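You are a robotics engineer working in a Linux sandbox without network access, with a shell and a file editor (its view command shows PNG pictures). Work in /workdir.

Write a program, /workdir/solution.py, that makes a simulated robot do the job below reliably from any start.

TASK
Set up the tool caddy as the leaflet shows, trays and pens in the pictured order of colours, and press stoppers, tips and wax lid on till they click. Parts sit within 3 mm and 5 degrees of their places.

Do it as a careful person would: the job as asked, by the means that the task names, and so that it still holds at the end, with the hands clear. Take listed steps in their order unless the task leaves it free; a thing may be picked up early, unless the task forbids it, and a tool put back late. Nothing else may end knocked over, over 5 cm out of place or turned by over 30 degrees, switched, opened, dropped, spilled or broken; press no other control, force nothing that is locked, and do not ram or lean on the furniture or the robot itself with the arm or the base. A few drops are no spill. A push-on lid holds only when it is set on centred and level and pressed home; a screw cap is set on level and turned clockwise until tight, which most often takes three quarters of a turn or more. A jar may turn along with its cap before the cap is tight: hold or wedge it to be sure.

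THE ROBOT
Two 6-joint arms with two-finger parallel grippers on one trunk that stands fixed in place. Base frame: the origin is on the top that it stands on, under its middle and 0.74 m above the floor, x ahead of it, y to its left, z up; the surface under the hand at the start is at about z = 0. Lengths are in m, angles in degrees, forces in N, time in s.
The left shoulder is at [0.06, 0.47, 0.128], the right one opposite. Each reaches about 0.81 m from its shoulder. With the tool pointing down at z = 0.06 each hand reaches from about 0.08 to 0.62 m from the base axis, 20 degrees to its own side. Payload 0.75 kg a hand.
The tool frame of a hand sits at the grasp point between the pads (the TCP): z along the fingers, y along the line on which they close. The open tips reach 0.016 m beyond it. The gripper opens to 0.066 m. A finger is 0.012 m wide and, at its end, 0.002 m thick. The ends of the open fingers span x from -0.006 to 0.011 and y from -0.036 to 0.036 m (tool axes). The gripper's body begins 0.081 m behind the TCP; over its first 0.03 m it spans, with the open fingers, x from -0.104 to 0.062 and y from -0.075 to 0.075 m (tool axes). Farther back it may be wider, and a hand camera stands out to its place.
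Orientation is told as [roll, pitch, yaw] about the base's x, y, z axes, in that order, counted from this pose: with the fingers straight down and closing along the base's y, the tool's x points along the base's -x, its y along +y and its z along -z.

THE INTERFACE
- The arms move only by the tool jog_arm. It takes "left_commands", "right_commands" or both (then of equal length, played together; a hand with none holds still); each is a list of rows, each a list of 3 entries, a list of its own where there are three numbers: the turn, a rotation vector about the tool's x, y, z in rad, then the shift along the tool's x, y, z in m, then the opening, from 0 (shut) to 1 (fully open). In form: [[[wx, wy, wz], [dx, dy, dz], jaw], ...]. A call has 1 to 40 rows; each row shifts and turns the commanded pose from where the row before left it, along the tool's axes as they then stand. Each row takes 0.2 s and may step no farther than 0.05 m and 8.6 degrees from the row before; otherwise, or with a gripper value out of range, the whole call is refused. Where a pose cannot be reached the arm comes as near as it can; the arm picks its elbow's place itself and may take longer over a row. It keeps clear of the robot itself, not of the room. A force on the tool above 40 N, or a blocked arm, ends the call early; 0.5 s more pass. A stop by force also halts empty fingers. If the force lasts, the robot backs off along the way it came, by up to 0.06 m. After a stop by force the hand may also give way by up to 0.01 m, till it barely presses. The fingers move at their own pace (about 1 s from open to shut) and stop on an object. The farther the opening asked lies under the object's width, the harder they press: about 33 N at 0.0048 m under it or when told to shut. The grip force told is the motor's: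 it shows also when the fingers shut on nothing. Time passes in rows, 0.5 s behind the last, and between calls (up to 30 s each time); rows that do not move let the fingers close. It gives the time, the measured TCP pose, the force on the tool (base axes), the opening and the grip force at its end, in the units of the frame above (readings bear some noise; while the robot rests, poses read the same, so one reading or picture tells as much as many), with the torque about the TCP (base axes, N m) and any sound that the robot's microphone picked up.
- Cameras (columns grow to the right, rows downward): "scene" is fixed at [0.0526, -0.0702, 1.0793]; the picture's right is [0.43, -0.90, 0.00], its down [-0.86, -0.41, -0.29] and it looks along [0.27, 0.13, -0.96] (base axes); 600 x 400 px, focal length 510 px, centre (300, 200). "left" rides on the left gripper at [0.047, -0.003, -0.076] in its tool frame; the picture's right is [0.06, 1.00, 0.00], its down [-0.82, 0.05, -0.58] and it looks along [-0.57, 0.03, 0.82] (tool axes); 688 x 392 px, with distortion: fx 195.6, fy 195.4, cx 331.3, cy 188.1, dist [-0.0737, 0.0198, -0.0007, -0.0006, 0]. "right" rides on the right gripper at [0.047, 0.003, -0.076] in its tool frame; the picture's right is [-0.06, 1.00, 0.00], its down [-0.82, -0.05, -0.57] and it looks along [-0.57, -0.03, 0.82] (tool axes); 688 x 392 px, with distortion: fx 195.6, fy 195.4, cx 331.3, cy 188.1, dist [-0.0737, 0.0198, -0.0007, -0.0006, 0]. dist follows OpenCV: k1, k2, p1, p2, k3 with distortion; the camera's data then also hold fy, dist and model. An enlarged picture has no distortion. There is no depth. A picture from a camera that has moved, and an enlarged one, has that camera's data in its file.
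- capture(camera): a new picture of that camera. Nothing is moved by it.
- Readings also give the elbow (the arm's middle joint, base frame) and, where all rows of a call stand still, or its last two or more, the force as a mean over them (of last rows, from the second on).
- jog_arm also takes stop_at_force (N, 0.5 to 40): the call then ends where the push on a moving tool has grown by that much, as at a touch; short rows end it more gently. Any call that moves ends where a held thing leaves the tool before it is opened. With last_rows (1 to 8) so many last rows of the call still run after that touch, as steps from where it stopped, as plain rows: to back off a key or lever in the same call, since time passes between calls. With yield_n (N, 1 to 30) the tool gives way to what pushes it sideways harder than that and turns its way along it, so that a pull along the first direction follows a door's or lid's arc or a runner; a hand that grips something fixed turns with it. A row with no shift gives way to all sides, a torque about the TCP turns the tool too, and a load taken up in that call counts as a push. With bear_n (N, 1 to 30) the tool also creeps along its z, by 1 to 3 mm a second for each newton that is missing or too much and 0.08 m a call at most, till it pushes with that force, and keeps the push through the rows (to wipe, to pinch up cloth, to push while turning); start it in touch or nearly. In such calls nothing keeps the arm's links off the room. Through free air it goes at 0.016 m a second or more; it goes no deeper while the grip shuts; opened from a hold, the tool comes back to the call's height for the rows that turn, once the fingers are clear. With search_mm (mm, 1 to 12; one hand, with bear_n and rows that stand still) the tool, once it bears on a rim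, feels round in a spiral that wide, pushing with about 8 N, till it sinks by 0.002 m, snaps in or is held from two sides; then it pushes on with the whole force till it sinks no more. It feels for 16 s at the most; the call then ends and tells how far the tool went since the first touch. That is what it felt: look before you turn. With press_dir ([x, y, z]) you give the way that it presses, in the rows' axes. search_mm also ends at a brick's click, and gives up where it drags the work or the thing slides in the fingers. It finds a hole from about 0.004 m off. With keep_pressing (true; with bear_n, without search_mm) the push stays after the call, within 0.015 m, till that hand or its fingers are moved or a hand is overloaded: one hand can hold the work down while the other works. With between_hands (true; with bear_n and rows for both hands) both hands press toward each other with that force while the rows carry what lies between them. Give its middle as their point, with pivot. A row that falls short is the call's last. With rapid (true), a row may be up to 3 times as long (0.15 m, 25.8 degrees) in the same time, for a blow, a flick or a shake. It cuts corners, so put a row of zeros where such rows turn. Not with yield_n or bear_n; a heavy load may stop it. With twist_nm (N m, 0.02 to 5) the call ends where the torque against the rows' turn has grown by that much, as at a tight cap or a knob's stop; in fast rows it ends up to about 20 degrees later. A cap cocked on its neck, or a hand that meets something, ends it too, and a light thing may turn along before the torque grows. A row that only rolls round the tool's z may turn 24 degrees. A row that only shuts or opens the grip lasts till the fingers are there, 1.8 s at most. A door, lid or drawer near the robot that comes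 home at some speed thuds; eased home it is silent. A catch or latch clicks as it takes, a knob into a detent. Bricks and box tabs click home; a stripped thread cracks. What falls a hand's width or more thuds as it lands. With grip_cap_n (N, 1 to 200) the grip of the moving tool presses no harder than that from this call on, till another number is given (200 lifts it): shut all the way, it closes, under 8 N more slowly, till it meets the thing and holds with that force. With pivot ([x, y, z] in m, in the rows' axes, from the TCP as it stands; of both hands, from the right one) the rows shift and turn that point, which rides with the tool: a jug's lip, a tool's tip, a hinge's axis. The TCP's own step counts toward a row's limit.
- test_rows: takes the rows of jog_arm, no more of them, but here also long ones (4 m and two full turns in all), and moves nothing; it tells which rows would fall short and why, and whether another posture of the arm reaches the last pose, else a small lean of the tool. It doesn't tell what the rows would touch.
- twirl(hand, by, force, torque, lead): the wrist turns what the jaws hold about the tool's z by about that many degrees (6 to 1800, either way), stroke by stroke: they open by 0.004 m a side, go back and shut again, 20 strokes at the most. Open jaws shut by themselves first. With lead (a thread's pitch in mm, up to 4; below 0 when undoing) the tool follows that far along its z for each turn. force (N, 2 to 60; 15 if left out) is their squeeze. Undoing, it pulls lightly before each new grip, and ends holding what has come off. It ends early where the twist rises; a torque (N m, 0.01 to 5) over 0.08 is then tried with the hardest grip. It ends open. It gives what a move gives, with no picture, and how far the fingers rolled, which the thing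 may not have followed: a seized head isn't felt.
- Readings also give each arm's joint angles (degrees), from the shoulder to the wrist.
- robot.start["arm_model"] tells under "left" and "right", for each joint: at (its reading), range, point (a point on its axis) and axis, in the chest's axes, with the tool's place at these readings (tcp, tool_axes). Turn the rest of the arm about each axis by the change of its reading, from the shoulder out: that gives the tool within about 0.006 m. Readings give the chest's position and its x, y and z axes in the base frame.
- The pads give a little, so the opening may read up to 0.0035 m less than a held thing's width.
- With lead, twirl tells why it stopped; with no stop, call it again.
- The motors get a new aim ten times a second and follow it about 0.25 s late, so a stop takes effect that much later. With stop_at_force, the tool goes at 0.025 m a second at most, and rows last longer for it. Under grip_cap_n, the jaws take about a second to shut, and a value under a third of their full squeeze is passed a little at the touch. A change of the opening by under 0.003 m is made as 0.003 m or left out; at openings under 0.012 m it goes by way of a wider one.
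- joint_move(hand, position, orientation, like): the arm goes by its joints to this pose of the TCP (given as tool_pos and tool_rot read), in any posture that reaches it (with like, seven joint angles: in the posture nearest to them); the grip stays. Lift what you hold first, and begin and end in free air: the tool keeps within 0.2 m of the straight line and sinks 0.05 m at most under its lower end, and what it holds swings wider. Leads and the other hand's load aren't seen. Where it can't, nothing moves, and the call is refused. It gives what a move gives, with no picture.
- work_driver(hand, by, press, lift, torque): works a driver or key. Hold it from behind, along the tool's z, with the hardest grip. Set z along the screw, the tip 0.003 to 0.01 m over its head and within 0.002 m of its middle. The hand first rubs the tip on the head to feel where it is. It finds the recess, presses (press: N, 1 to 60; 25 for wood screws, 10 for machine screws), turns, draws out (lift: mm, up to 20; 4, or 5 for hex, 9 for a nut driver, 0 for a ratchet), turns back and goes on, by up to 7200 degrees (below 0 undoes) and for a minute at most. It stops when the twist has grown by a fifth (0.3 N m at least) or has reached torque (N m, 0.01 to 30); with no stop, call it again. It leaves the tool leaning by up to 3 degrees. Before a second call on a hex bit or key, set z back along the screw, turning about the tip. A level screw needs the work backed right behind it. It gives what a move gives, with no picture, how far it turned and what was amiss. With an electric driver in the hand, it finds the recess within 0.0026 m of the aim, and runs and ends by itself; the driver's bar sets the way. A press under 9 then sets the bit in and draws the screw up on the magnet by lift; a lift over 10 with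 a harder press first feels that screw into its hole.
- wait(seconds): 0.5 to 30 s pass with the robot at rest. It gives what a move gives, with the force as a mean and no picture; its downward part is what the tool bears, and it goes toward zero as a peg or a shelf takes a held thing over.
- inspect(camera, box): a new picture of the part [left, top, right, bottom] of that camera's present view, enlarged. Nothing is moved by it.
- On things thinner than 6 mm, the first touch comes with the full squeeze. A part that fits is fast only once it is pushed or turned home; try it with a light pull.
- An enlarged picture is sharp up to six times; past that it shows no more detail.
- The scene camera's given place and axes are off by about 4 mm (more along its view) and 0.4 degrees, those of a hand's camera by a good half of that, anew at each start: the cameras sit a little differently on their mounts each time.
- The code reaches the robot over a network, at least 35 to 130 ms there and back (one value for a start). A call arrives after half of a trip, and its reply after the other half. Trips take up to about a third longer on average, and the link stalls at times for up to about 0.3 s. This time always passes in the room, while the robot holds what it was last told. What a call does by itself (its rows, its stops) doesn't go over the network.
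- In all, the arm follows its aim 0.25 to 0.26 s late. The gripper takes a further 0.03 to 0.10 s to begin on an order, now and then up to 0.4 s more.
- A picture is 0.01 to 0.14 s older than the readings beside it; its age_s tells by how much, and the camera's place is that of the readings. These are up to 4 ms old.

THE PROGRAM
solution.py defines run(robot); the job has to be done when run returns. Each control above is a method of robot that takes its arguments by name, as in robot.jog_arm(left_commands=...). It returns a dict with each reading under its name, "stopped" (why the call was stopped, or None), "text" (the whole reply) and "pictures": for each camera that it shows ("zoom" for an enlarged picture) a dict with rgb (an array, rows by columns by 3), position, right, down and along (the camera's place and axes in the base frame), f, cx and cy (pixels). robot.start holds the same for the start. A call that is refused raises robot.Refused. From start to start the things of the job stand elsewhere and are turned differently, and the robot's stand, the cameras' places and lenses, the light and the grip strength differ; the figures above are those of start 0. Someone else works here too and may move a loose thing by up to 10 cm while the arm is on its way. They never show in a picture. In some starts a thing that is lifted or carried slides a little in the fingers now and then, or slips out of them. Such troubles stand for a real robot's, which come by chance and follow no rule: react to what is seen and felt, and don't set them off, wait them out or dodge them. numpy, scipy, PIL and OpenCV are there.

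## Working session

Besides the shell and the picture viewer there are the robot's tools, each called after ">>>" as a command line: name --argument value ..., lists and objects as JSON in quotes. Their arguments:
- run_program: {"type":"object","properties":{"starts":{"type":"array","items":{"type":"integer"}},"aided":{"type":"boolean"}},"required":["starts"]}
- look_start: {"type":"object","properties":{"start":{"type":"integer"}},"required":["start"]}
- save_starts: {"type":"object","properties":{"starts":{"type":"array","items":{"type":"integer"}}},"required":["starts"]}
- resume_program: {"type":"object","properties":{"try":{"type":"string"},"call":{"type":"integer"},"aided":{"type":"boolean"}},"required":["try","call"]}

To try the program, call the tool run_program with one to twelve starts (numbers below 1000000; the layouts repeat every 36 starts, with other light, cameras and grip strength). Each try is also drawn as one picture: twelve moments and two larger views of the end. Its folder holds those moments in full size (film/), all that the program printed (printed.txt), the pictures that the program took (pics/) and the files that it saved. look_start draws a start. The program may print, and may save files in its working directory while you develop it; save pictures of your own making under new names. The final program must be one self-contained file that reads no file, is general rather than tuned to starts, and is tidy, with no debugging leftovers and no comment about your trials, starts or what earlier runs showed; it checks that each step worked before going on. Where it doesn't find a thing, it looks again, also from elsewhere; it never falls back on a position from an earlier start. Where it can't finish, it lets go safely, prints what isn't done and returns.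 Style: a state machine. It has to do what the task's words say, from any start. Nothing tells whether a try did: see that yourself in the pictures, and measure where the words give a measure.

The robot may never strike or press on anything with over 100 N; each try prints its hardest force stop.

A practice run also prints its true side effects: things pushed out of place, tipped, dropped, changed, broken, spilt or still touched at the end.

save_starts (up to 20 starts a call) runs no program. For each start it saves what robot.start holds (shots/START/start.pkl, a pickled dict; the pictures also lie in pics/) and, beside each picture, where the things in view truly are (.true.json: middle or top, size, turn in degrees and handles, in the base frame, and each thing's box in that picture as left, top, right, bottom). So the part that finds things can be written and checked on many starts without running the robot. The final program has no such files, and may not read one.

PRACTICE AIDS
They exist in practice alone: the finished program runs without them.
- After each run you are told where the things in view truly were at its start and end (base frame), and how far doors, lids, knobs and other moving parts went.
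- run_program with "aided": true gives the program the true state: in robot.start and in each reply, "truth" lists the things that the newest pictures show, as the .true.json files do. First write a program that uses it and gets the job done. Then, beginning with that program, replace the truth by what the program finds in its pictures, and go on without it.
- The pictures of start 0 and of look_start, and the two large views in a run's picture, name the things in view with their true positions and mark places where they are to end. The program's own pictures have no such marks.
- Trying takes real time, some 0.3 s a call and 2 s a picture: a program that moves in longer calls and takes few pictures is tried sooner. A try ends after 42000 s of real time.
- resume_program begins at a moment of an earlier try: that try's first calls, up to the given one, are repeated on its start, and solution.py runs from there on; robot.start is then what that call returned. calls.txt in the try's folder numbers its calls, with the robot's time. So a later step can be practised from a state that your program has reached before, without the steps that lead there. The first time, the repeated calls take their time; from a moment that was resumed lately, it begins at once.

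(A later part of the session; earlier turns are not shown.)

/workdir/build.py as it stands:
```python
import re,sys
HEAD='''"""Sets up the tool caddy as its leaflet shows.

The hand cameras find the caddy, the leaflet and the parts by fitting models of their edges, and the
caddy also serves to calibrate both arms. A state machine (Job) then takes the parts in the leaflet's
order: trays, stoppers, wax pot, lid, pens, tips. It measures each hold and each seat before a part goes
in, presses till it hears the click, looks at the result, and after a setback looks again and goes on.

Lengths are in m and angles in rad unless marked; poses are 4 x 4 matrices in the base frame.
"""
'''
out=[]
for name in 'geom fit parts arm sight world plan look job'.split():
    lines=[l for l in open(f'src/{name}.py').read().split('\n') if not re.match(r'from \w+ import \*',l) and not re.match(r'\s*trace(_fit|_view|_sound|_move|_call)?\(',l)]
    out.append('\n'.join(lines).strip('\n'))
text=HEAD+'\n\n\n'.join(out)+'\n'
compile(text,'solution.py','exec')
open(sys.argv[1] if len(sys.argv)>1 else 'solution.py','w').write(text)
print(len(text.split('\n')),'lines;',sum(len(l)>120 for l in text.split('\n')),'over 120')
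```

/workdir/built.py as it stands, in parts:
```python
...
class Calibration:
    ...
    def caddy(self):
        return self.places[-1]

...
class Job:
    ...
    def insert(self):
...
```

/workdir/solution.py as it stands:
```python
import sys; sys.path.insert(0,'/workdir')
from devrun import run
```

View /workdir/runs/080_start7353/film.png

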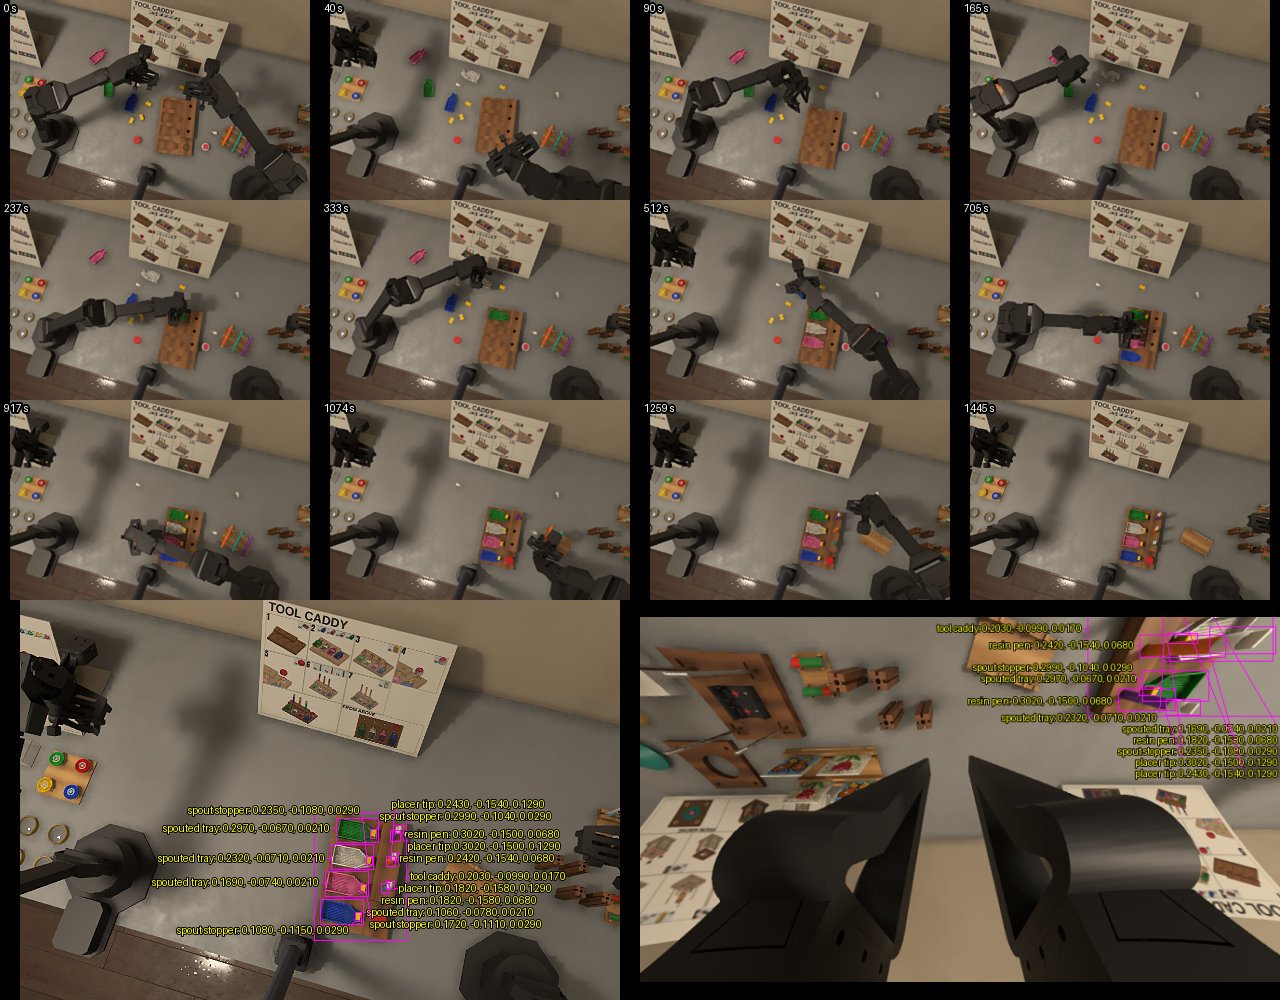

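```bash
cd /workdir && echo '{}' > conf.json && python build.py && python names.py solution.py | grep -v "unused local"; cp solution.py built_081.py; mkdir -p src_bak8 && cp src/*.py src_bak8/; grep -n -E "open\(|pickle|import |trace" solution.py | head -20
```

```text
2669 lines; 0 over 120
undefined set()
unused {'run'}
stored only set()
10:import contextlib
11:import itertools
12:import math
14:import cv2
15:import numpy as np
472:    def __init__(self, T, score=0.0, information=None, traces=()):
473:        self.T, self.score, self.traces = T, score, traces
494:    traces = visible()
495:    if traces and slide:
496:        first = traces[0]
503:        traces = visible()
507:            traces = visible()
508:        if not traces:
510:        radii = [float(np.clip(reach * share * t.scale, 3.0, 40.0)) for t in traces]
511:        for t, radius in zip(traces, radii):
515:            for t, radius in zip(traces, radii):
522:    weights = [t.match(T, 1.0)[1].sum() * 1.3 / t.weight.sum() for t in traces]
523:    return Fit(T, float(np.average(weights, weights=[len(t) for t in traces])), H, traces)
641:        return min(self.alike(T), key=lambda A: -np.trace(A[:3, :3].T @ other[:3, :3]))
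702:    def open(self):
```

>>> run_program --starts '[7427,7464,7501,7538,7575,7612,7649,7686,7723,7760,7797,7834]'

```text
start 7427: the program ran to its end; ended at 1114 s after 664 calls; force stops 0; side effects: none; picture: runs/081_start7427/film.png
truly, at the start (base frame, m): tool caddy middle [0.33, 0.08, 0.017], turned -90.0 degrees; spouted tray middle [0.068, 0.181, 0.009], turned 39.0 degrees; spouted tray middle [0.6, 0.4, 0.009], turned -61.0 degrees; spouted tray middle [0.221, 0.483, 0.009], turned 148.0 degrees; spouted tray middle [0.332, 0.321, 0.009], turned 148.0 degrees; resin pen middle [0.314, -0.307, 0.019], turned -85.0 degrees; resin pen middle [0.305, -0.21, 0.019], turned -85.0 degrees; resin pen middle [0.31, -0.26, 0.019], turned -85.0 degrees; wax pot middle [0.32, -0.105, 0.011], turned 160.0 degrees; spout stopper middle [0.506, 0.289, 0.005], turned -125.0 degrees; spout stopper middle [0.439, 0.436, 0.005], turned -149.0 degrees; spout stopper middle [0.464, 0.215, 0.005], turned 5.0 degrees; spout stopper middle [0.426, 0.341, 0.005], turned 17.0 degrees; placer tip middle [0.46, 0.08, 0.007], turned 58.0 degrees; placer tip middle [0.409, -0.221, 0.007], turned 143.0 degrees; placer tip middle [0.211, -0.198, 0.007], turned 101.0 degrees
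truly, at the end (base frame, m): tool caddy middle [0.33, 0.08, 0.017], turned -90.0 degrees; spouted tray middle [0.304, 0.176, 0.021], turned -90.0 degrees; spouted tray middle [0.305, 0.112, 0.021], turned -90.0 degrees; spouted tray middle [0.304, 0.048, 0.021], turned -90.0 degrees; spouted tray middle [0.305, -0.016, 0.021], turned -90.0 degrees; resin pen middle [0.388, 0.176, 0.068], turned 157.0 degrees; resin pen middle [0.388, 0.116, 0.068], turned -176.0 degrees; resin pen middle [0.388, 0.057, 0.068], turned -173.0 degrees; wax pot middle [0.388, -0.016, 0.023], turned -59.0 degrees; spout stopper middle [0.342, 0.112, 0.029], turned 90.0 degrees; spout stopper middle [0.342, -0.016, 0.029], turned 90.0 degrees; spout stopper middle [0.341, 0.176, 0.029], turned 90.0 degrees; spout stopper middle [0.341, 0.048, 0.029], turned 90.0 degrees; placer tip middle [0.388, 0.116, 0.129], turned 90.0 degrees; placer tip middle [0.388, 0.176, 0.129], turned -90.0 degrees; placer tip middle [0.388, 0.057, 0.129], turned -90.0 degrees
stopper of the green tray: it has moved
The caddy is set up.

start 7464: the program ran to its end; ended at 1011 s after 615 calls; force stops 0; side effects: none; picture: runs/081_start7464/film.png
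truly, at the start (base frame, m): tool caddy middle [0.342, -0.012, 0.017], turned -87.0 degrees; spouted tray middle [0.382, 0.282, 0.009], turned -53.0 degrees; spouted tray middle [0.169, 0.194, 0.009], turned -178.0 degrees; spouted tray middle [0.178, 0.328, 0.009], turned 18.0 degrees; spouted tray middle [0.154, -0.001, 0.009], turned 86.0 degrees; resin pen middle [0.226, -0.35, 0.019], turned -117.0 degrees; resin pen middle [0.271, -0.263, 0.019], turned -117.0 degrees; resin pen middle [0.248, -0.308, 0.019], turned -117.0 degrees; wax pot middle [0.467, -0.144, 0.011], turned -85.0 degrees; spout stopper middle [0.486, -0.087, 0.005], turned -90.0 degrees; spout stopper middle [0.549, 0.224, 0.005], turned -176.0 degrees; spout stopper middle [0.363, 0.163, 0.005], turned 49.0 degrees; spout stopper middle [0.519, 0.173, 0.005], turned 59.0 degrees; placer tip middle [0.315, -0.184, 0.007], turned -105.0 degrees; placer tip middle [0.386, -0.341, 0.007], turned -59.0 degrees; placer tip middle [0.394, -0.482, 0.007], turned -84.0 degrees
truly, at the end (base frame, m): tool caddy middle [0.342, -0.012, 0.017], turned -87.0 degrees; spouted tray middle [0.311, 0.082, 0.021], turned -87.0 degrees; spouted tray middle [0.314, 0.018, 0.021], turned -87.0 degrees; spouted tray middle [0.318, -0.045, 0.021], turned -87.0 degrees; spouted tray middle [0.322, -0.109, 0.021], turned -86.0 degrees; resin pen middle [0.394, 0.087, 0.068], turned 112.0 degrees; resin pen middle [0.397, 0.027, 0.068], turned 85.0 degrees; resin pen middle [0.401, -0.033, 0.068], turned -152.0 degrees; wax pot middle [0.406, -0.104, 0.023], turned -55.0 degrees; spout stopper middle [0.359, -0.107, 0.029], turned 93.0 degrees; spout stopper middle [0.348, 0.084, 0.029], turned 93.0 degrees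; spout stopper middle [0.355, -0.043, 0.029], turned 93.0 degrees; spout stopper middle [0.351, 0.02, 0.029], turned 94.0 degrees; placer tip middle [0.401, -0.033, 0.129], turned -88.0 degrees; placer tip middle [0.397, 0.027, 0.129], turned -87.0 degrees; placer tip middle [0.394, 0.087, 0.129], turned -86.0 degrees
white tray: it has moved
The caddy is set up.

start 7501: the program ran to its end; ended at 966 s after 610 calls; force stops 0; side effects: none; picture: runs/081_start7501/film.png
truly, at the start (base frame, m): tool caddy middle [0.331, -0.042, 0.017], turned -91.0 degrees; spouted tray middle [0.389, 0.214, 0.009], turned 26.0 degrees; spouted tray middle [0.463, 0.094, 0.009], turned 178.0 degrees; spouted tray middle [0.569, 0.307, 0.009], turned 110.0 degrees; spouted tray middle [0.121, 0.289, 0.009], turned 162.0 degrees; resin pen middle [0.24, -0.375, 0.019], turned -114.0 degrees; resin pen middle [0.279, -0.285, 0.019], turned -114.0 degrees; resin pen middle [0.259, -0.331, 0.019], turned -114.0 degrees; wax pot middle [0.208, -0.186, 0.011], turned -104.0 degrees; spout stopper middle [0.324, 0.149, 0.005], turned -1.0 degrees; spout stopper middle [0.265, 0.172, 0.005], turned -50.0 degrees; spout stopper middle [0.332, 0.312, 0.005], turned 78.0 degrees; spout stopper middle [0.267, 0.298, 0.005], turned -127.0 degrees; placer tip middle [0.32, -0.223, 0.007], turned -155.0 degrees; placer tip middle [0.475, -0.319, 0.007], turned 47.0 degrees; placer tip middle [0.381, -0.29, 0.007], turned -176.0 degrees
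truly, at the end (base frame, m): tool caddy middle [0.331, -0.042, 0.017], turned -91.0 degrees; spouted tray middle [0.307, 0.054, 0.021], turned -91.0 degrees; spouted tray middle [0.306, -0.01, 0.021], turned -91.0 degrees; spouted tray middle [0.304, -0.074, 0.021], turned -91.0 degrees; spouted tray middle [0.304, -0.139, 0.021], turned -91.0 degrees; resin pen middle [0.391, 0.052, 0.068], turned 58.0 degrees; resin pen middle [0.389, -0.008, 0.068], turned 79.0 degrees; resin pen middle [0.389, -0.067, 0.068], turned 100.0 degrees; wax pot middle [0.387, -0.14, 0.023], turned -167.0 degrees; spout stopper middle [0.343, -0.01, 0.029], turned 89.0 degrees; spout stopper middle [0.341, -0.075, 0.029], turned 89.0 degrees; spout stopper middle [0.341, -0.139, 0.029], turned 89.0 degrees; spout stopper middle [0.344, 0.054, 0.029], turned 89.0 degrees; placer tip middle [0.389, -0.067, 0.129], turned -91.0 degrees; placer tip middle [0.391, 0.053, 0.129], turned -92.0 degrees; placer tip middle [0.39, -0.008, 0.129], turned -91.0 degrees
The caddy is set up.

start 7538: the program ran to its end; ended at 1059 s after 648 calls; force stops 0; side effects: none; picture: runs/081_start7538/film.png
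truly, at the start (base frame, m): tool caddy middle [0.28, 0.03, 0.017], turned -90.0 degrees; spouted tray middle [0.446, 0.479, 0.009], turned 100.0 degrees; spouted tray middle [0.419, 0.348, 0.009], turned -31.0 degrees; spouted tray middle [0.269, 0.468, 0.009], turned -99.0 degrees; spouted tray middle [0.203, 0.231, 0.009], turned -64.0 degrees; resin pen middle [0.257, -0.319, 0.019], turned -90.0 degrees; resin pen middle [0.257, -0.221, 0.019], turned -90.0 degrees; resin pen middle [0.257, -0.271, 0.019], turned -90.0 degrees; wax pot middle [0.084, 0.011, 0.011], turned -96.0 degrees; spout stopper middle [0.4, 0.187, 0.005], turned -7.0 degrees; spout stopper middle [0.282, 0.389, 0.005], turned 46.0 degrees; spout stopper middle [0.31, 0.202, 0.005], turned -162.0 degrees; spout stopper middle [0.391, -0.007, 0.005], turned 106.0 degrees; placer tip middle [0.286, -0.156, 0.007], turned -152.0 degrees; placer tip middle [0.285, -0.402, 0.007], turned -110.0 degrees; placer tip middle [0.085, -0.24, 0.007], turned 62.0 degrees
truly, at the end (base frame, m): tool caddy middle [0.28, 0.03, 0.017], turned -90.0 degrees; spouted tray middle [0.254, 0.126, 0.021], turned -90.0 degrees; spouted tray middle [0.254, 0.062, 0.021], turned -90.0 degrees; spouted tray middle [0.254, -0.001, 0.021], turned -90.0 degrees; spouted tray middle [0.254, -0.066, 0.021], turned -89.0 degrees; resin pen middle [0.338, 0.127, 0.068], turned 114.0 degrees; resin pen middle [0.338, 0.067, 0.068], turned 100.0 degrees; resin pen middle [0.338, 0.006, 0.068], turned 85.0 degrees; wax pot middle [0.338, -0.065, 0.023], turned -141.0 degrees; spout stopper middle [0.291, -0.001, 0.029], turned 90.0 degrees; spout stopper middle [0.291, 0.126, 0.029], turned 89.0 degrees; spout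 stopper middle [0.291, -0.065, 0.029], turned 91.0 degrees; spout stopper middle [0.291, 0.062, 0.029], turned 90.0 degrees; placer tip middle [0.339, 0.006, 0.129], turned -90.0 degrees; placer tip middle [0.338, 0.127, 0.129], turned 91.0 degrees; placer tip middle [0.338, 0.067, 0.129], turned -90.0 degrees
The caddy is set up.

start 7575: the program ran to its end; ended at 1079 s after 651 calls; force stops 0; side effects: none; picture: runs/081_start7575/film.png
truly, at the start (base frame, m): tool caddy middle [0.349, 0.023, 0.017], turned -95.0 degrees; spouted tray middle [0.427, 0.316, 0.009], turned -153.0 degrees; spouted tray middle [0.321, 0.247, 0.009], turned 156.0 degrees; spouted tray middle [0.256, 0.368, 0.009], turned -80.0 degrees; spouted tray middle [0.302, 0.495, 0.009], turned -36.0 degrees; resin pen middle [0.349, -0.349, 0.019], turned -84.0 degrees; resin pen middle [0.339, -0.252, 0.019], turned -84.0 degrees; resin pen middle [0.344, -0.301, 0.019], turned -84.0 degrees; wax pot middle [0.181, 0.123, 0.011], turned 65.0 degrees; spout stopper middle [0.45, 0.423, 0.005], turned 102.0 degrees; spout stopper middle [0.083, 0.111, 0.005], turned -35.0 degrees; spout stopper middle [0.444, 0.206, 0.005], turned -123.0 degrees; spout stopper middle [0.204, 0.271, 0.005], turned 135.0 degrees; placer tip middle [0.18, -0.062, 0.007], turned 144.0 degrees; placer tip middle [0.531, -0.207, 0.007], turned 179.0 degrees; placer tip middle [0.531, -0.279, 0.007], turned 31.0 degrees
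truly, at the end (base frame, m): tool caddy middle [0.349, 0.023, 0.017], turned -95.0 degrees; spouted tray middle [0.333, 0.121, 0.021], turned -95.0 degrees; spouted tray middle [0.327, 0.057, 0.021], turned -95.0 degrees; spouted tray middle [0.321, -0.006, 0.021], turned -95.0 degrees; spouted tray middle [0.315, -0.07, 0.021], turned -95.0 degrees; resin pen middle [0.416, 0.114, 0.068], turned 112.0 degrees; resin pen middle [0.41, 0.053, 0.068], turned 111.0 degrees; resin pen middle [0.405, -0.007, 0.068], turned 104.0 degrees; wax pot middle [0.398, -0.078, 0.023], turned 85.0 degrees; spout stopper middle [0.351, -0.073, 0.029], turned 85.0 degrees; spout stopper middle [0.364, 0.054, 0.029], turned 84.0 degrees; spout stopper middle [0.358, -0.009, 0.029], turned 84.0 degrees; spout stopper middle [0.369, 0.117, 0.029], turned 85.0 degrees; placer tip middle [0.405, -0.006, 0.129], turned -96.0 degrees; placer tip middle [0.416, 0.114, 0.129], turned -96.0 degrees; placer tip middle [0.41, 0.053, 0.129], turned -96.0 degrees
green tray: it has moved
The caddy is set up.

start 7612: the program ran to its end; ended at 894 s after 556 calls; force stops 0; side effects: none; picture: runs/081_start7612/film.png
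truly, at the start (base frame, m): tool caddy middle [0.34, -0.045, 0.017], turned -94.0 degrees; spouted tray middle [0.512, 0.319, 0.009], turned 73.0 degrees; spouted tray middle [0.319, 0.215, 0.009], turned 80.0 degrees; spouted tray middle [0.419, 0.458, 0.009], turned -33.0 degrees; spouted tray middle [0.131, 0.069, 0.009], turned -129.0 degrees; resin pen middle [0.23, -0.35, 0.019], turned -73.0 degrees; resin pen middle [0.201, -0.256, 0.019], turned -73.0 degrees; resin pen middle [0.216, -0.304, 0.019], turned -73.0 degrees; wax pot middle [0.469, -0.169, 0.011], turned 89.0 degrees; spout stopper middle [0.434, 0.158, 0.005], turned 123.0 degrees; spout stopper middle [0.347, 0.161, 0.005], turned 90.0 degrees; spout stopper middle [0.314, 0.318, 0.005], turned -85.0 degrees; spout stopper middle [0.215, 0.337, 0.005], turned 23.0 degrees; placer tip middle [0.216, -0.154, 0.007], turned -175.0 degrees; placer tip middle [0.383, -0.25, 0.007], turned -179.0 degrees; placer tip middle [0.331, -0.268, 0.007], turned -112.0 degrees
truly, at the end (base frame, m): tool caddy middle [0.34, -0.045, 0.017], turned -94.0 degrees; spouted tray middle [0.321, 0.052, 0.021], turned -94.0 degrees; spouted tray middle [0.317, -0.011, 0.021], turned -94.0 degrees; spouted tray middle [0.313, -0.074, 0.021], turned -94.0 degrees; spouted tray middle [0.309, -0.139, 0.021], turned -94.0 degrees; resin pen middle [0.404, 0.047, 0.068], turned 156.0 degrees; resin pen middle [0.401, -0.013, 0.068], turned 79.0 degrees; resin pen middle [0.397, -0.072, 0.068], turned -163.0 degrees; wax pot middle [0.392, -0.145, 0.023], turned -31.0 degrees; spout stopper middle [0.358, 0.05, 0.029], turned 86.0 degrees; spout stopper middle [0.35, -0.077, 0.029], turned 86.0 degrees; spout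 stopper middle [0.354, -0.014, 0.029], turned 86.0 degrees; spout stopper middle [0.346, -0.142, 0.029], turned 86.0 degrees; placer tip middle [0.401, -0.012, 0.129], turned -94.0 degrees; placer tip middle [0.404, 0.048, 0.129], turned -94.0 degrees; placer tip middle [0.397, -0.072, 0.129], turned -95.0 degrees
teal pen: it has moved
The caddy is set up.

start 7649: the program ran to its end; ended at 1063 s after 627 calls; force stops 0; side effects: none; picture: runs/081_start7649/film.png
truly, at the start (base frame, m): tool caddy middle [0.2, -0.035, 0.017], turned 180.0 degrees; spouted tray middle [0.394, 0.284, 0.009], turned -99.0 degrees; spouted tray middle [0.413, 0.192, 0.009], turned -93.0 degrees; spouted tray middle [0.251, 0.264, 0.009], turned 89.0 degrees; spouted tray middle [0.31, 0.11, 0.009], turned -105.0 degrees; resin pen middle [0.31, -0.416, 0.019], turned -108.0 degrees; resin pen middle [0.341, -0.323, 0.019], turned -108.0 degrees; resin pen middle [0.325, -0.371, 0.019], turned -108.0 degrees; wax pot middle [0.432, -0.195, 0.011], turned 141.0 degrees; spout stopper middle [0.366, 0.347, 0.005], turned 56.0 degrees; spout stopper middle [0.37, 0.032, 0.005], turned -88.0 degrees; spout stopper middle [0.42, 0.131, 0.005], turned -48.0 degrees; spout stopper middle [0.417, 0.083, 0.005], turned -4.0 degrees; placer tip middle [0.438, -0.011, 0.007], turned -12.0 degrees; placer tip middle [0.589, -0.382, 0.007], turned 104.0 degrees; placer tip middle [0.597, -0.291, 0.007], turned -105.0 degrees
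truly, at the end (base frame, m): tool caddy middle [0.2, -0.035, 0.017], turned 180.0 degrees; spouted tray middle [0.297, -0.009, 0.021], turned -180.0 degrees; spouted tray middle [0.233, -0.008, 0.021], turned 180.0 degrees; spouted tray middle [0.168, -0.009, 0.021], turned 180.0 degrees; spouted tray middle [0.104, -0.008, 0.021], turned 179.0 degrees; resin pen middle [0.296, -0.093, 0.068], turned 22.0 degrees; resin pen middle [0.236, -0.093, 0.068], turned 127.0 degrees; resin pen middle [0.176, -0.093, 0.068], turned 20.0 degrees; wax pot middle [0.104, -0.092, 0.023], turned -144.0 degrees; spout stopper middle [0.104, -0.045, 0.029], turned -1.0 degrees; spout stopper middle [0.168, -0.046, 0.029], turned 0.0 degrees; spout stopper middle [0.233, -0.045, 0.029], turned 180.0 degrees; spout stopper middle [0.297, -0.046, 0.029], turned 180.0 degrees; placer tip middle [0.176, -0.093, 0.129], turned 0.0 degrees; placer tip middle [0.236, -0.092, 0.129], turned 179.0 degrees; placer tip middle [0.296, -0.093, 0.129], turned 179.0 degrees
The caddy is set up.

start 7686: the program ran to its end; ended at 955 s after 597 calls; force stops 0; side effects: none; picture: runs/081_start7686/film.png
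truly, at the start (base frame, m): tool caddy middle [0.299, -0.049, 0.017], turned -9.0 degrees; spouted tray middle [0.189, 0.332, 0.009], turned 18.0 degrees; spouted tray middle [0.497, 0.376, 0.009], turned 131.0 degrees; spouted tray middle [0.282, 0.342, 0.009], turned -9.0 degrees; spouted tray middle [0.318, 0.158, 0.009], turned 13.0 degrees; resin pen middle [0.226, -0.383, 0.019], turned -89.0 degrees; resin pen middle [0.225, -0.285, 0.019], turned -89.0 degrees; resin pen middle [0.225, -0.335, 0.019], turned -89.0 degrees; wax pot middle [0.194, -0.208, 0.011], turned -84.0 degrees; spout stopper middle [0.467, 0.257, 0.005], turned 145.0 degrees; spout stopper middle [0.154, 0.118, 0.005], turned 80.0 degrees; spout stopper middle [0.499, 0.107, 0.005], turned -141.0 degrees; spout stopper middle [0.403, 0.157, 0.005], turned -87.0 degrees; placer tip middle [0.501, -0.113, 0.007], turned -68.0 degrees; placer tip middle [0.483, -0.157, 0.007], turned 128.0 degrees; placer tip middle [0.438, -0.255, 0.007], turned -9.0 degrees
truly, at the end (base frame, m): tool caddy middle [0.299, -0.048, 0.017], turned -9.0 degrees; spouted tray middle [0.2, -0.06, 0.021], turned -9.0 degrees; spouted tray middle [0.263, -0.068, 0.021], turned -9.0 degrees; spouted tray middle [0.327, -0.079, 0.021], turned -9.0 degrees; spouted tray middle [0.39, -0.089, 0.021], turned -9.0 degrees; resin pen middle [0.213, 0.024, 0.068], turned 65.0 degrees; resin pen middle [0.272, 0.015, 0.068], turned -105.0 degrees; resin pen middle [0.331, 0.006, 0.068], turned -142.0 degrees; wax pot middle [0.403, -0.005, 0.023], turned 19.0 degrees; spout stopper middle [0.269, -0.032, 0.029], turned -9.0 degrees; spout stopper middle [0.396, -0.052, 0.029], turned -9.0 degrees; spout stopper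 middle [0.206, -0.023, 0.029], turned -9.0 degrees; spout stopper middle [0.333, -0.043, 0.029], turned -9.0 degrees; placer tip middle [0.213, 0.024, 0.129], turned -9.0 degrees; placer tip middle [0.331, 0.006, 0.129], turned 170.0 degrees; placer tip middle [0.272, 0.015, 0.129], turned 171.0 degrees
stopper of the blue tray: it has moved
The caddy is set up.

start 7723: the program ran to its end; ended at 1121 s after 698 calls; force stops 0; side effects: none; picture: runs/081_start7723/film.png
truly, at the start (base frame, m): tool caddy middle [0.33, -0.02, 0.017], turned -90.0 degrees; spouted tray middle [0.14, 0.117, 0.009], turned 33.0 degrees; spouted tray middle [0.318, 0.26, 0.009], turned 120.0 degrees; spouted tray middle [0.442, 0.318, 0.009], turned 92.0 degrees; spouted tray middle [0.143, -0.048, 0.009], turned 102.0 degrees; resin pen middle [0.307, -0.369, 0.019], turned -90.0 degrees; resin pen middle [0.307, -0.271, 0.019], turned -90.0 degrees; resin pen middle [0.307, -0.321, 0.019], turned -90.0 degrees; wax pot middle [0.319, -0.21, 0.011], turned -110.0 degrees; spout stopper middle [0.408, 0.444, 0.005], turned -65.0 degrees; spout stopper middle [0.341, 0.348, 0.005], turned 46.0 degrees; spout stopper middle [0.535, 0.374, 0.005], turned -92.0 degrees; spout stopper middle [0.227, 0.146, 0.005], turned -170.0 degrees; placer tip middle [0.173, -0.204, 0.007], turned -62.0 degrees; placer tip middle [0.473, -0.36, 0.007], turned -53.0 degrees; placer tip middle [0.394, -0.435, 0.007], turned -146.0 degrees
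truly, at the end (base frame, m): tool caddy middle [0.331, -0.02, 0.017], turned -90.0 degrees; spouted tray middle [0.305, 0.076, 0.021], turned -90.0 degrees; spouted tray middle [0.305, 0.012, 0.021], turned -90.0 degrees; spouted tray middle [0.305, -0.052, 0.021], turned -90.0 degrees; spouted tray middle [0.305, -0.116, 0.021], turned -90.0 degrees; resin pen middle [0.389, 0.076, 0.068], turned 95.0 degrees; resin pen middle [0.389, 0.016, 0.068], turned 89.0 degrees; resin pen middle [0.389, -0.044, 0.068], turned 58.0 degrees; wax pot middle [0.389, -0.116, 0.023], turned 85.0 degrees; spout stopper middle [0.342, -0.116, 0.029], turned 90.0 degrees; spout stopper middle [0.342, 0.012, 0.029], turned 90.0 degrees; spout stopper middle [0.342, -0.052, 0.029], turned 90.0 degrees; spout stopper middle [0.342, 0.075, 0.029], turned 90.0 degrees; placer tip middle [0.389, -0.044, 0.129], turned -90.0 degrees; placer tip middle [0.389, 0.016, 0.129], turned -91.0 degrees; placer tip middle [0.389, 0.076, 0.129], turned 90.0 degrees
stopper of the green tray: it has moved
The caddy is set up.

start 7760: the program ran to its end; ended at 1134 s after 714 calls; force stops 0; side effects: none; picture: runs/081_start7760/film.png
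truly, at the start (base frame, m): tool caddy middle [0.33, -0.02, 0.017], turned -90.0 degrees; spouted tray middle [0.072, 0.117, 0.009], turned 35.0 degrees; spouted tray middle [0.184, 0.071, 0.009], turned 149.0 degrees; spouted tray middle [0.377, 0.395, 0.009], turned -36.0 degrees; spouted tray middle [0.277, 0.231, 0.009], turned 107.0 degrees; resin pen middle [0.213, -0.346, 0.019], turned -107.0 degrees; resin pen middle [0.242, -0.252, 0.019], turned -107.0 degrees; resin pen middle [0.227, -0.3, 0.019], turned -107.0 degrees; wax pot middle [0.109, -0.092, 0.011], turned 74.0 degrees; spout stopper middle [0.474, -0.024, 0.005], turned 82.0 degrees; spout stopper middle [0.467, 0.349, 0.005], turned -56.0 degrees; spout stopper middle [0.409, 0.201, 0.005], turned -73.0 degrees; spout stopper middle [0.173, 0.248, 0.005], turned 124.0 degrees; placer tip middle [0.187, -0.093, 0.007], turned -176.0 degrees; placer tip middle [0.419, -0.332, 0.007], turned 162.0 degrees; placer tip middle [0.245, -0.477, 0.007], turned 19.0 degrees
truly, at the end (base frame, m): tool caddy middle [0.33, -0.02, 0.017], turned -90.0 degrees; spouted tray middle [0.305, 0.076, 0.021], turned -90.0 degrees; spouted tray middle [0.305, 0.012, 0.021], turned -90.0 degrees; spouted tray middle [0.305, -0.052, 0.021], turned -90.0 degrees; spouted tray middle [0.304, -0.116, 0.021], turned -90.0 degrees; resin pen middle [0.388, 0.076, 0.068], turned 73.0 degrees; resin pen middle [0.388, 0.016, 0.068], turned 106.0 degrees; resin pen middle [0.388, -0.044, 0.068], turned 52.0 degrees; wax pot middle [0.388, -0.117, 0.023], turned -32.0 degrees; spout stopper middle [0.342, 0.076, 0.029], turned 90.0 degrees; spout stopper middle [0.342, 0.012, 0.029], turned 90.0 degrees; spout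 stopper middle [0.342, -0.052, 0.029], turned 90.0 degrees; spout stopper middle [0.341, -0.116, 0.029], turned 90.0 degrees; placer tip middle [0.388, 0.016, 0.129], turned -89.0 degrees; placer tip middle [0.388, -0.044, 0.129], turned -92.0 degrees; placer tip middle [0.388, 0.076, 0.13], turned 89.0 degrees
The caddy is set up.

start 7797: the program ran to its end; ended at 869 s after 541 calls; force stops 0; side effects: none; picture: runs/081_start7797/film.png
truly, at the start (base frame, m): tool caddy middle [0.234, -0.029, 0.017], turned -89.0 degrees; spouted tray middle [0.236, 0.231, 0.009], turned -101.0 degrees; spouted tray middle [0.389, 0.176, 0.009], turned 72.0 degrees; spouted tray middle [0.285, 0.347, 0.009], turned -55.0 degrees; spouted tray middle [0.082, 0.153, 0.009], turned -175.0 degrees; resin pen middle [0.287, -0.411, 0.019], turned -96.0 degrees; resin pen middle [0.298, -0.314, 0.019], turned -96.0 degrees; resin pen middle [0.292, -0.363, 0.019], turned -96.0 degrees; wax pot middle [0.369, -0.172, 0.011], turned -140.0 degrees; spout stopper middle [0.37, 0.338, 0.005], turned 74.0 degrees; spout stopper middle [0.392, 0.285, 0.005], turned -36.0 degrees; spout stopper middle [0.54, 0.334, 0.005], turned -60.0 degrees; spout stopper middle [0.507, 0.252, 0.005], turned -87.0 degrees; placer tip middle [0.306, -0.207, 0.007], turned 156.0 degrees; placer tip middle [0.399, -0.314, 0.007], turned 131.0 degrees; placer tip middle [0.157, -0.238, 0.007], turned 105.0 degrees
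truly, at the end (base frame, m): tool caddy middle [0.234, -0.029, 0.017], turned -89.0 degrees; spouted tray middle [0.206, 0.066, 0.021], turned -89.0 degrees; spouted tray middle [0.208, 0.003, 0.021], turned -89.0 degrees; spouted tray middle [0.209, -0.061, 0.021], turned -89.0 degrees; spouted tray middle [0.211, -0.125, 0.021], turned -88.0 degrees; resin pen middle [0.289, 0.069, 0.068], turned 113.0 degrees; resin pen middle [0.291, 0.009, 0.068], turned 85.0 degrees; resin pen middle [0.292, -0.051, 0.068], turned 114.0 degrees; wax pot middle [0.294, -0.123, 0.023], turned 147.0 degrees; spout stopper middle [0.245, 0.004, 0.029], turned 91.0 degrees; spout stopper middle [0.248, -0.124, 0.029], turned 91.0 degrees; spout stopper middle [0.243, 0.067, 0.029], turned -88.0 degrees; spout stopper middle [0.246, -0.061, 0.029], turned 91.0 degrees; placer tip middle [0.292, -0.051, 0.129], turned -89.0 degrees; placer tip middle [0.289, 0.069, 0.129], turned -89.0 degrees; placer tip middle [0.291, 0.009, 0.129], turned -87.0 degrees
The caddy is set up.

start 7834: the program ran to its end; ended at 1086 s after 648 calls; force stops 0; side effects: none; picture: runs/081_start7834/film.png
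truly, at the start (base frame, m): tool caddy middle [0.345, -0.023, 0.017], turned -93.0 degrees; spouted tray middle [0.324, 0.259, 0.009], turned -93.0 degrees; spouted tray middle [0.191, 0.059, 0.009], turned -138.0 degrees; spouted tray middle [0.156, 0.324, 0.009], turned 85.0 degrees; spouted tray middle [0.257, 0.176, 0.009], turned -114.0 degrees; resin pen middle [0.361, -0.376, 0.019], turned -69.0 degrees; resin pen middle [0.326, -0.285, 0.019], turned -69.0 degrees; resin pen middle [0.344, -0.331, 0.019], turned -69.0 degrees; wax pot middle [0.102, -0.02, 0.011], turned 153.0 degrees; spout stopper middle [0.21, -0.028, 0.005], turned 95.0 degrees; spout stopper middle [0.162, 0.239, 0.005], turned -20.0 degrees; spout stopper middle [0.443, 0.357, 0.005], turned 13.0 degrees; spout stopper middle [0.436, 0.197, 0.005], turned -81.0 degrees; placer tip middle [0.313, -0.221, 0.007], turned -52.0 degrees; placer tip middle [0.189, -0.29, 0.007], turned 176.0 degrees; placer tip middle [0.509, -0.27, 0.007], turned -176.0 degrees
truly, at the end (base frame, m): tool caddy middle [0.345, -0.023, 0.017], turned -93.0 degrees; spouted tray middle [0.324, 0.074, 0.021], turned -93.0 degrees; spouted tray middle [0.321, 0.01, 0.021], turned -93.0 degrees; spouted tray middle [0.317, -0.053, 0.021], turned -93.0 degrees; spouted tray middle [0.314, -0.118, 0.021], turned -93.0 degrees; resin pen middle [0.407, 0.07, 0.068], turned 114.0 degrees; resin pen middle [0.405, 0.01, 0.068], turned -145.0 degrees; resin pen middle [0.402, -0.05, 0.068], turned 174.0 degrees; wax pot middle [0.397, -0.122, 0.023], turned 138.0 degrees; spout stopper middle [0.354, -0.055, 0.029], turned 87.0 degrees; spout stopper middle [0.361, 0.072, 0.029], turned 87.0 degrees; spout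 stopper middle [0.351, -0.12, 0.029], turned 87.0 degrees; spout stopper middle [0.358, 0.008, 0.029], turned 87.0 degrees; placer tip middle [0.402, -0.05, 0.129], turned -93.0 degrees; placer tip middle [0.407, 0.07, 0.13], turned 87.0 degrees; placer tip middle [0.405, 0.01, 0.129], turned -94.0 degrees
The caddy is set up.
```

```bash
cd /workdir && cat ends.py; python ends.py 81; ls runs/081_start7427 runs/081_start7427/film
```

```text
import sys,glob,cv2,numpy as np
ims=[]
for d in sorted(glob.glob(f'runs/{int(sys.argv[1]):03d}_*')):
    im=cv2.imread(sorted(glob.glob(d+'/film/*'))[-1]); first=cv2.imread(sorted(glob.glob(d+'/film/*'))[0])
    hsv=cv2.cvtColor(im,cv2.COLOR_BGR2HSV)
    pink=((hsv[...,0]>155)&(hsv[...,0]<176)&(hsv[...,1]>90)&(hsv[...,2]>60)).astype(np.float32)
    blue=((hsv[...,0]>105)&(hsv[...,0]<122)&(hsv[...,1]>120)&(hsv[...,2]>50)).astype(np.float32)
    s=cv2.GaussianBlur(pink,(0,0),18)*cv2.GaussianBlur(blue,(0,0),18)
    y,x=np.unravel_index(s.argmax(),s.shape)
    p=cv2.copyMakeBorder(im,150,150,150,150,0)
    c=p[y+150-105:y+150+85,x+150-125:x+150+115]
    c=cv2.convertScaleAbs(cv2.resize(c,None,fx=1.5,fy=1.5,interpolation=cv2.INTER_CUBIC),alpha=1.25)
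    cv2.putText(c,d[-4:],(4,18),0,0.6,(0,255,255),2); ims.append(c)
while len(ims)%4: ims.append(ims[0]*0)
cv2.imwrite('v/ends.png',np.vstack([np.hstack(ims[i:i+4]) for i in range(0,len(ims),4)]))
runs/081_start7427:
calls.txt
film
film.png
pics
printed.txt
solution.py

runs/081_start7427/film:
00_0s.png
01_40s.png
02_68s.png
03_115s.png
04_202s.png
05_253s.png
06_356s.png
07_445s.png
08_622s.png
09_861s.png
10_959s.png
11_1114s.png
```

View /workdir/v/ends.png

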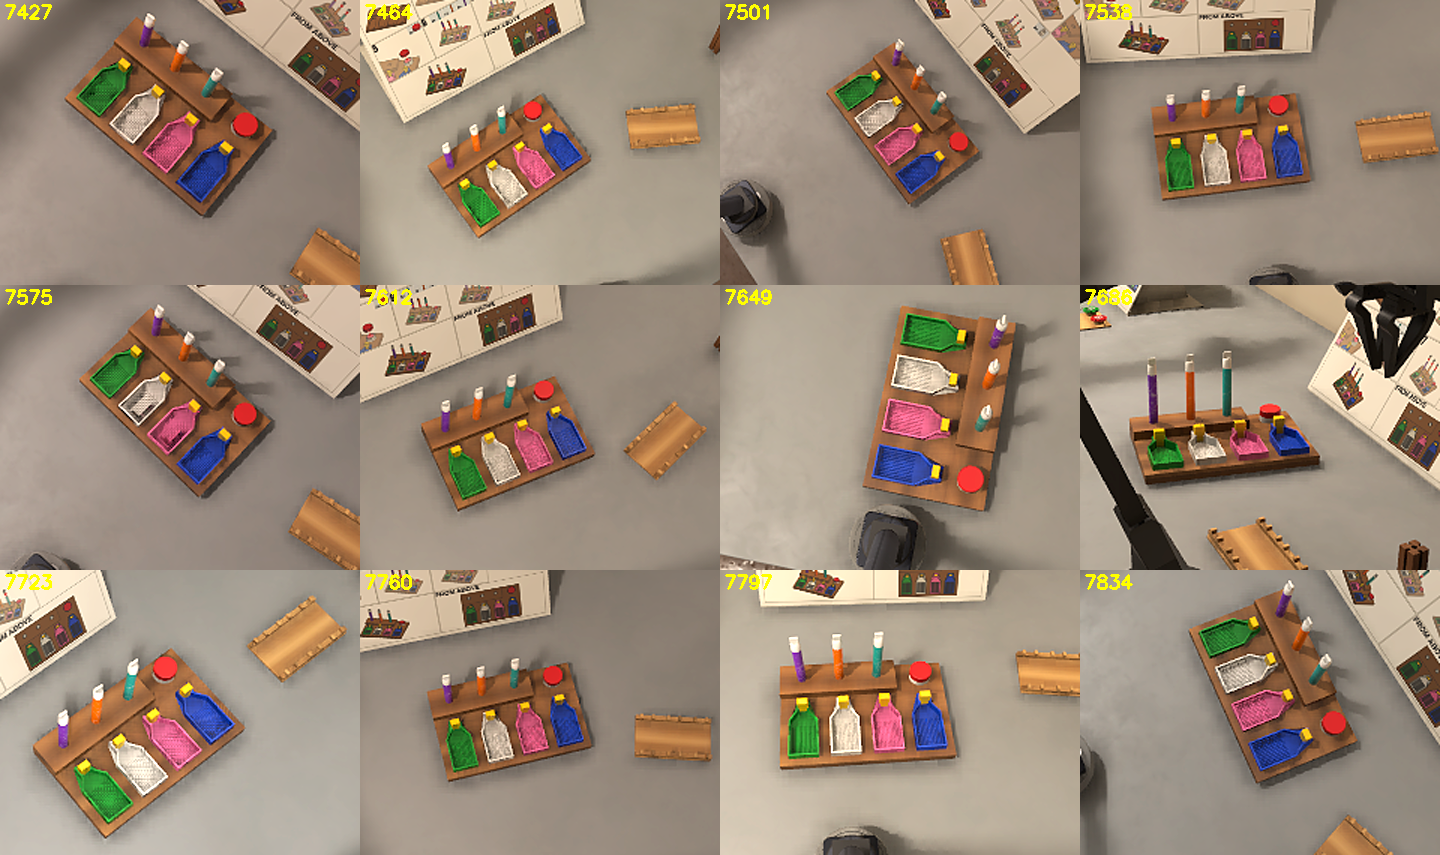

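```bash
cd /workdir && cat > t82.py <<'EOF'
import numpy as np,sys
sys.path.insert(0,'src'); from parts import *
# mm: caddy(x,y,turn); 4 trays (x,y,turn); 3 pens; pot; 4 stoppers (turn); 3 tips (turn)
D={
7427:"330 80 -90;304 176 -90,305 112 -90,304 48 -90,305 -16 -90;388 176,388 116,388 57;388 -16;342 112 90,342 -16 90,341 176 90,341 48 90;388 116 90,388 176 -90,388 57 -90",
7464:"342 -12 -87;311 82 -87,314 18 -87,318 -45 -87,322 -109 -86;394 87,397 27,401 -33;406 -104;359 -107 93,348 84 93,355 -43 93,351 20 94;401 -33 -88,397 27 -87,394 87 -86",
7501:"331 -42 -91;307 54 -91,306 -10 -91,304 -74 -91,304 -139 -91;391 52,389 -8,389 -67;387 -140;343 -10 89,341 -75 89,341 -139 89,344 54 89;389 -67 -91,391 53 -92,390 -8 -91",
7538:"280 30 -90;254 126 -90,254 62 -90,254 -1 -90,254 -66 -89;338 127,338 67,338 6;338 -65;291 -1 90,291 126 89,291 -65 91,291 62 90;339 6 -90,338 127 91,338 67 -90",
7575:"349 23 -95;333 121 -95,327 57 -95,321 -6 -95,315 -70 -95;416 114,410 53,405 -7;398 -78;351 -73 85,364 54 84,358 -9 84,369 117 85;405 -6 -96,416 114 -96,410 53 -96",
7612:"340 -45 -94;321 52 -94,317 -11 -94,313 -74 -94,309 -139 -94;404 47,401 -13,397 -72;392 -145;358 50 86,350 -77 86,354 -14 86,346 -142 86;401 -12 -94,404 48 -94,397 -72 -95",
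7649:"200 -35 180;297 -9 -180,233 -8 180,168 -9 180,104 -8 179;296 -93,236 -93,176 -93;104 -92;104 -45 -1,168 -46 0,233 -45 180,297 -46 180;176 -93 0,236 -92 179,296 -93 179",
7686:"299 -48 -9;200 -60 -9,263 -68 -9,327 -79 -9,390 -89 -9;213 24,272 15,331 6;403 -5;269 -32 -9,396 -52 -9,206 -23 -9,333 -43 -9;213 24 -9,331 6 170,272 15 171",
7723:"331 -20 -90;305 76 -90,305 12 -90,305 -52 -90,305 -116 -90;389 76,389 16,389 -44;389 -116;342 -116 90,342 12 90,342 -52 90,342 75 90;389 -44 -90,389 16 -91,389 76 90",
7760:"330 -20 -90;305 76 -90,305 12 -90,305 -52 -90,304 -116 -90;388 76,388 16,388 -44;388 -117;342 76 90,342 12 90,342 -52 90,341 -116 90;388 16 -89,388 -44 -92,388 76 89",
7797:"234 -29 -89;206 66 -89,208 3 -89,209 -61 -89,211 -125 -88;289 69,291 9,292 -51;294 -123;245 4 91,248 -124 91,243 67 -88,246 -61 91;292 -51 -89,289 69 -89,291 9 -87",
7834:"345 -23 -93;324 74 -93,321 10 -93,317 -53 -93,314 -118 -93;407 70,405 10,402 -50;397 -122;354 -55 87,361 72 87,351 -120 87,358 8 87;402 -50 -93,407 70 87,405 10 -94"}
S=[TRAY_SEATS,PEN_SEATS,[POT_SEAT],[T@STOPPER_SEAT for T in TRAY_SEATS],[T@TIP_SEAT for T in PEN_SEATS]]
for k,s in D.items():
    g=[[list(map(float,p.split())) for p in q.split(',')] for q in s.split(';')]
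    c=g[0][0]; R=rz(c[2]*RAD)[:2,:2]; d=[];a=[]
    for i,(ps,seats) in enumerate(zip(g[1:],S)):
        for p in ps:
            d.append(min(np.linalg.norm(R.T@(np.array(p[:2])-c[:2])-T[:2,3]*1000) for T in seats))
            m=360 if i==0 else 180
            if len(p)>2: a.append(abs((p[2]-c[2]+m/2)%m-m/2))
    print(k,'worst %.1f mm, %.0f deg'%(max(d),max(a)))
EOF
python t82.py; cmp solution.py runs/081_start7834/solution.py && echo same-as-tested; grep -n -i -E "\b(start [0-9]|trial|debug|todo|earlier run|practice|truth|conf\.json)" solution.py; grep -n "print(" solution.py; grep -c -i click runs/081_*/calls.txt; tail -3 runs/081_start7686/calls.txt | cut -c1-200
```

```text
7427 worst 1.0 mm, 0 deg
7464 worst 1.3 mm, 1 deg
7501 worst 1.6 mm, 1 deg
7538 worst 1.0 mm, 1 deg
7575 worst 1.5 mm, 1 deg
7612 worst 1.7 mm, 1 deg
7649 worst 1.5 mm, 1 deg
7686 worst 1.3 mm, 1 deg
7723 worst 1.0 mm, 1 deg
7760 worst 1.0 mm, 2 deg
7797 worst 1.7 mm, 2 deg
7834 worst 1.0 mm, 1 deg
same-as-tested
2619:        print(f"{self.thing.name if self.thing else 'job'}: {why}")
2655:            print("Nothing is done.")
2657:            print("Not done: " + ", ".join(left) if left else "The caddy is set up.")
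runs/081_start7427/calls.txt:0
runs/081_start7464/calls.txt:0
runs/081_start7501/calls.txt:0
runs/081_start7538/calls.txt:0
runs/081_start7575/calls.txt:0
runs/081_start7612/calls.txt:0
runs/081_start7649/calls.txt:0
runs/081_start7686/calls.txt:0
runs/081_start7723/calls.txt:0
runs/081_start7760/calls.txt:0
runs/081_start7797/calls.txt:0
runs/081_start7834/calls.txt:0
595 951.9 s jog_arm
596 952.0 s inspect
597 955.4 s jog_arm
```

```bash
cd /workdir && grep -n "#" solution.py | cut -c1-150
```

```text
17:# ---------------------------------------------------------------- geometry
103:# -------------------------------------------------------------- kinematics
165:# ------------------------------------------------------ pictures and models
338:# ------------------------------------------------------------ edge fitting
538:# ---------------------------------------------------- the things of the job
549:# The rest's rails and plate: from and to where along a pen that lies on it, and their height.
729:# ------------------------------------------------------------------ the hand
732:# Sections of a finger: z, the span in x, and its inner and outer face beyond the opening.
752:# ---------------------------------------------------------------- the arms
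765:    # Prior spreads: the stand's shift and turn, the joints' zeros, the camera's shift and turn.
784:    # Kinematics
818:    # Friction
836:    # Commands
954:    # Pictures
988:# ------------------------------------------------------------------- seeing
990:# Hue (degrees), the spread allowed in it, and the least saturation, with the table taken as grey.
1183:# -------------------------------------------------------------- the leaflet
1185:# The leaflet's frame lies in the middle of its lower edge: x to the reader's right, y up the sheet.
1188:# Printed areas, in mm from the top left corner, with their darkness.
1273:# ---------------------------------------------------------- finding a part
1395:# ------------------------------------------------------ the room and routes
1693:# -------------------------------------------------------- choosing a grasp
1920:# ------------------------------------------------------------ looking about
1969:    # The caddy
2042:    # The leaflet
2072:    # The parts
2226:# ------------------------------------------------------------------ the job
2253:    # Getting ready
2299:    # Taking a part
2385:    # Putting it in its place
2569:    # After a setback
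```

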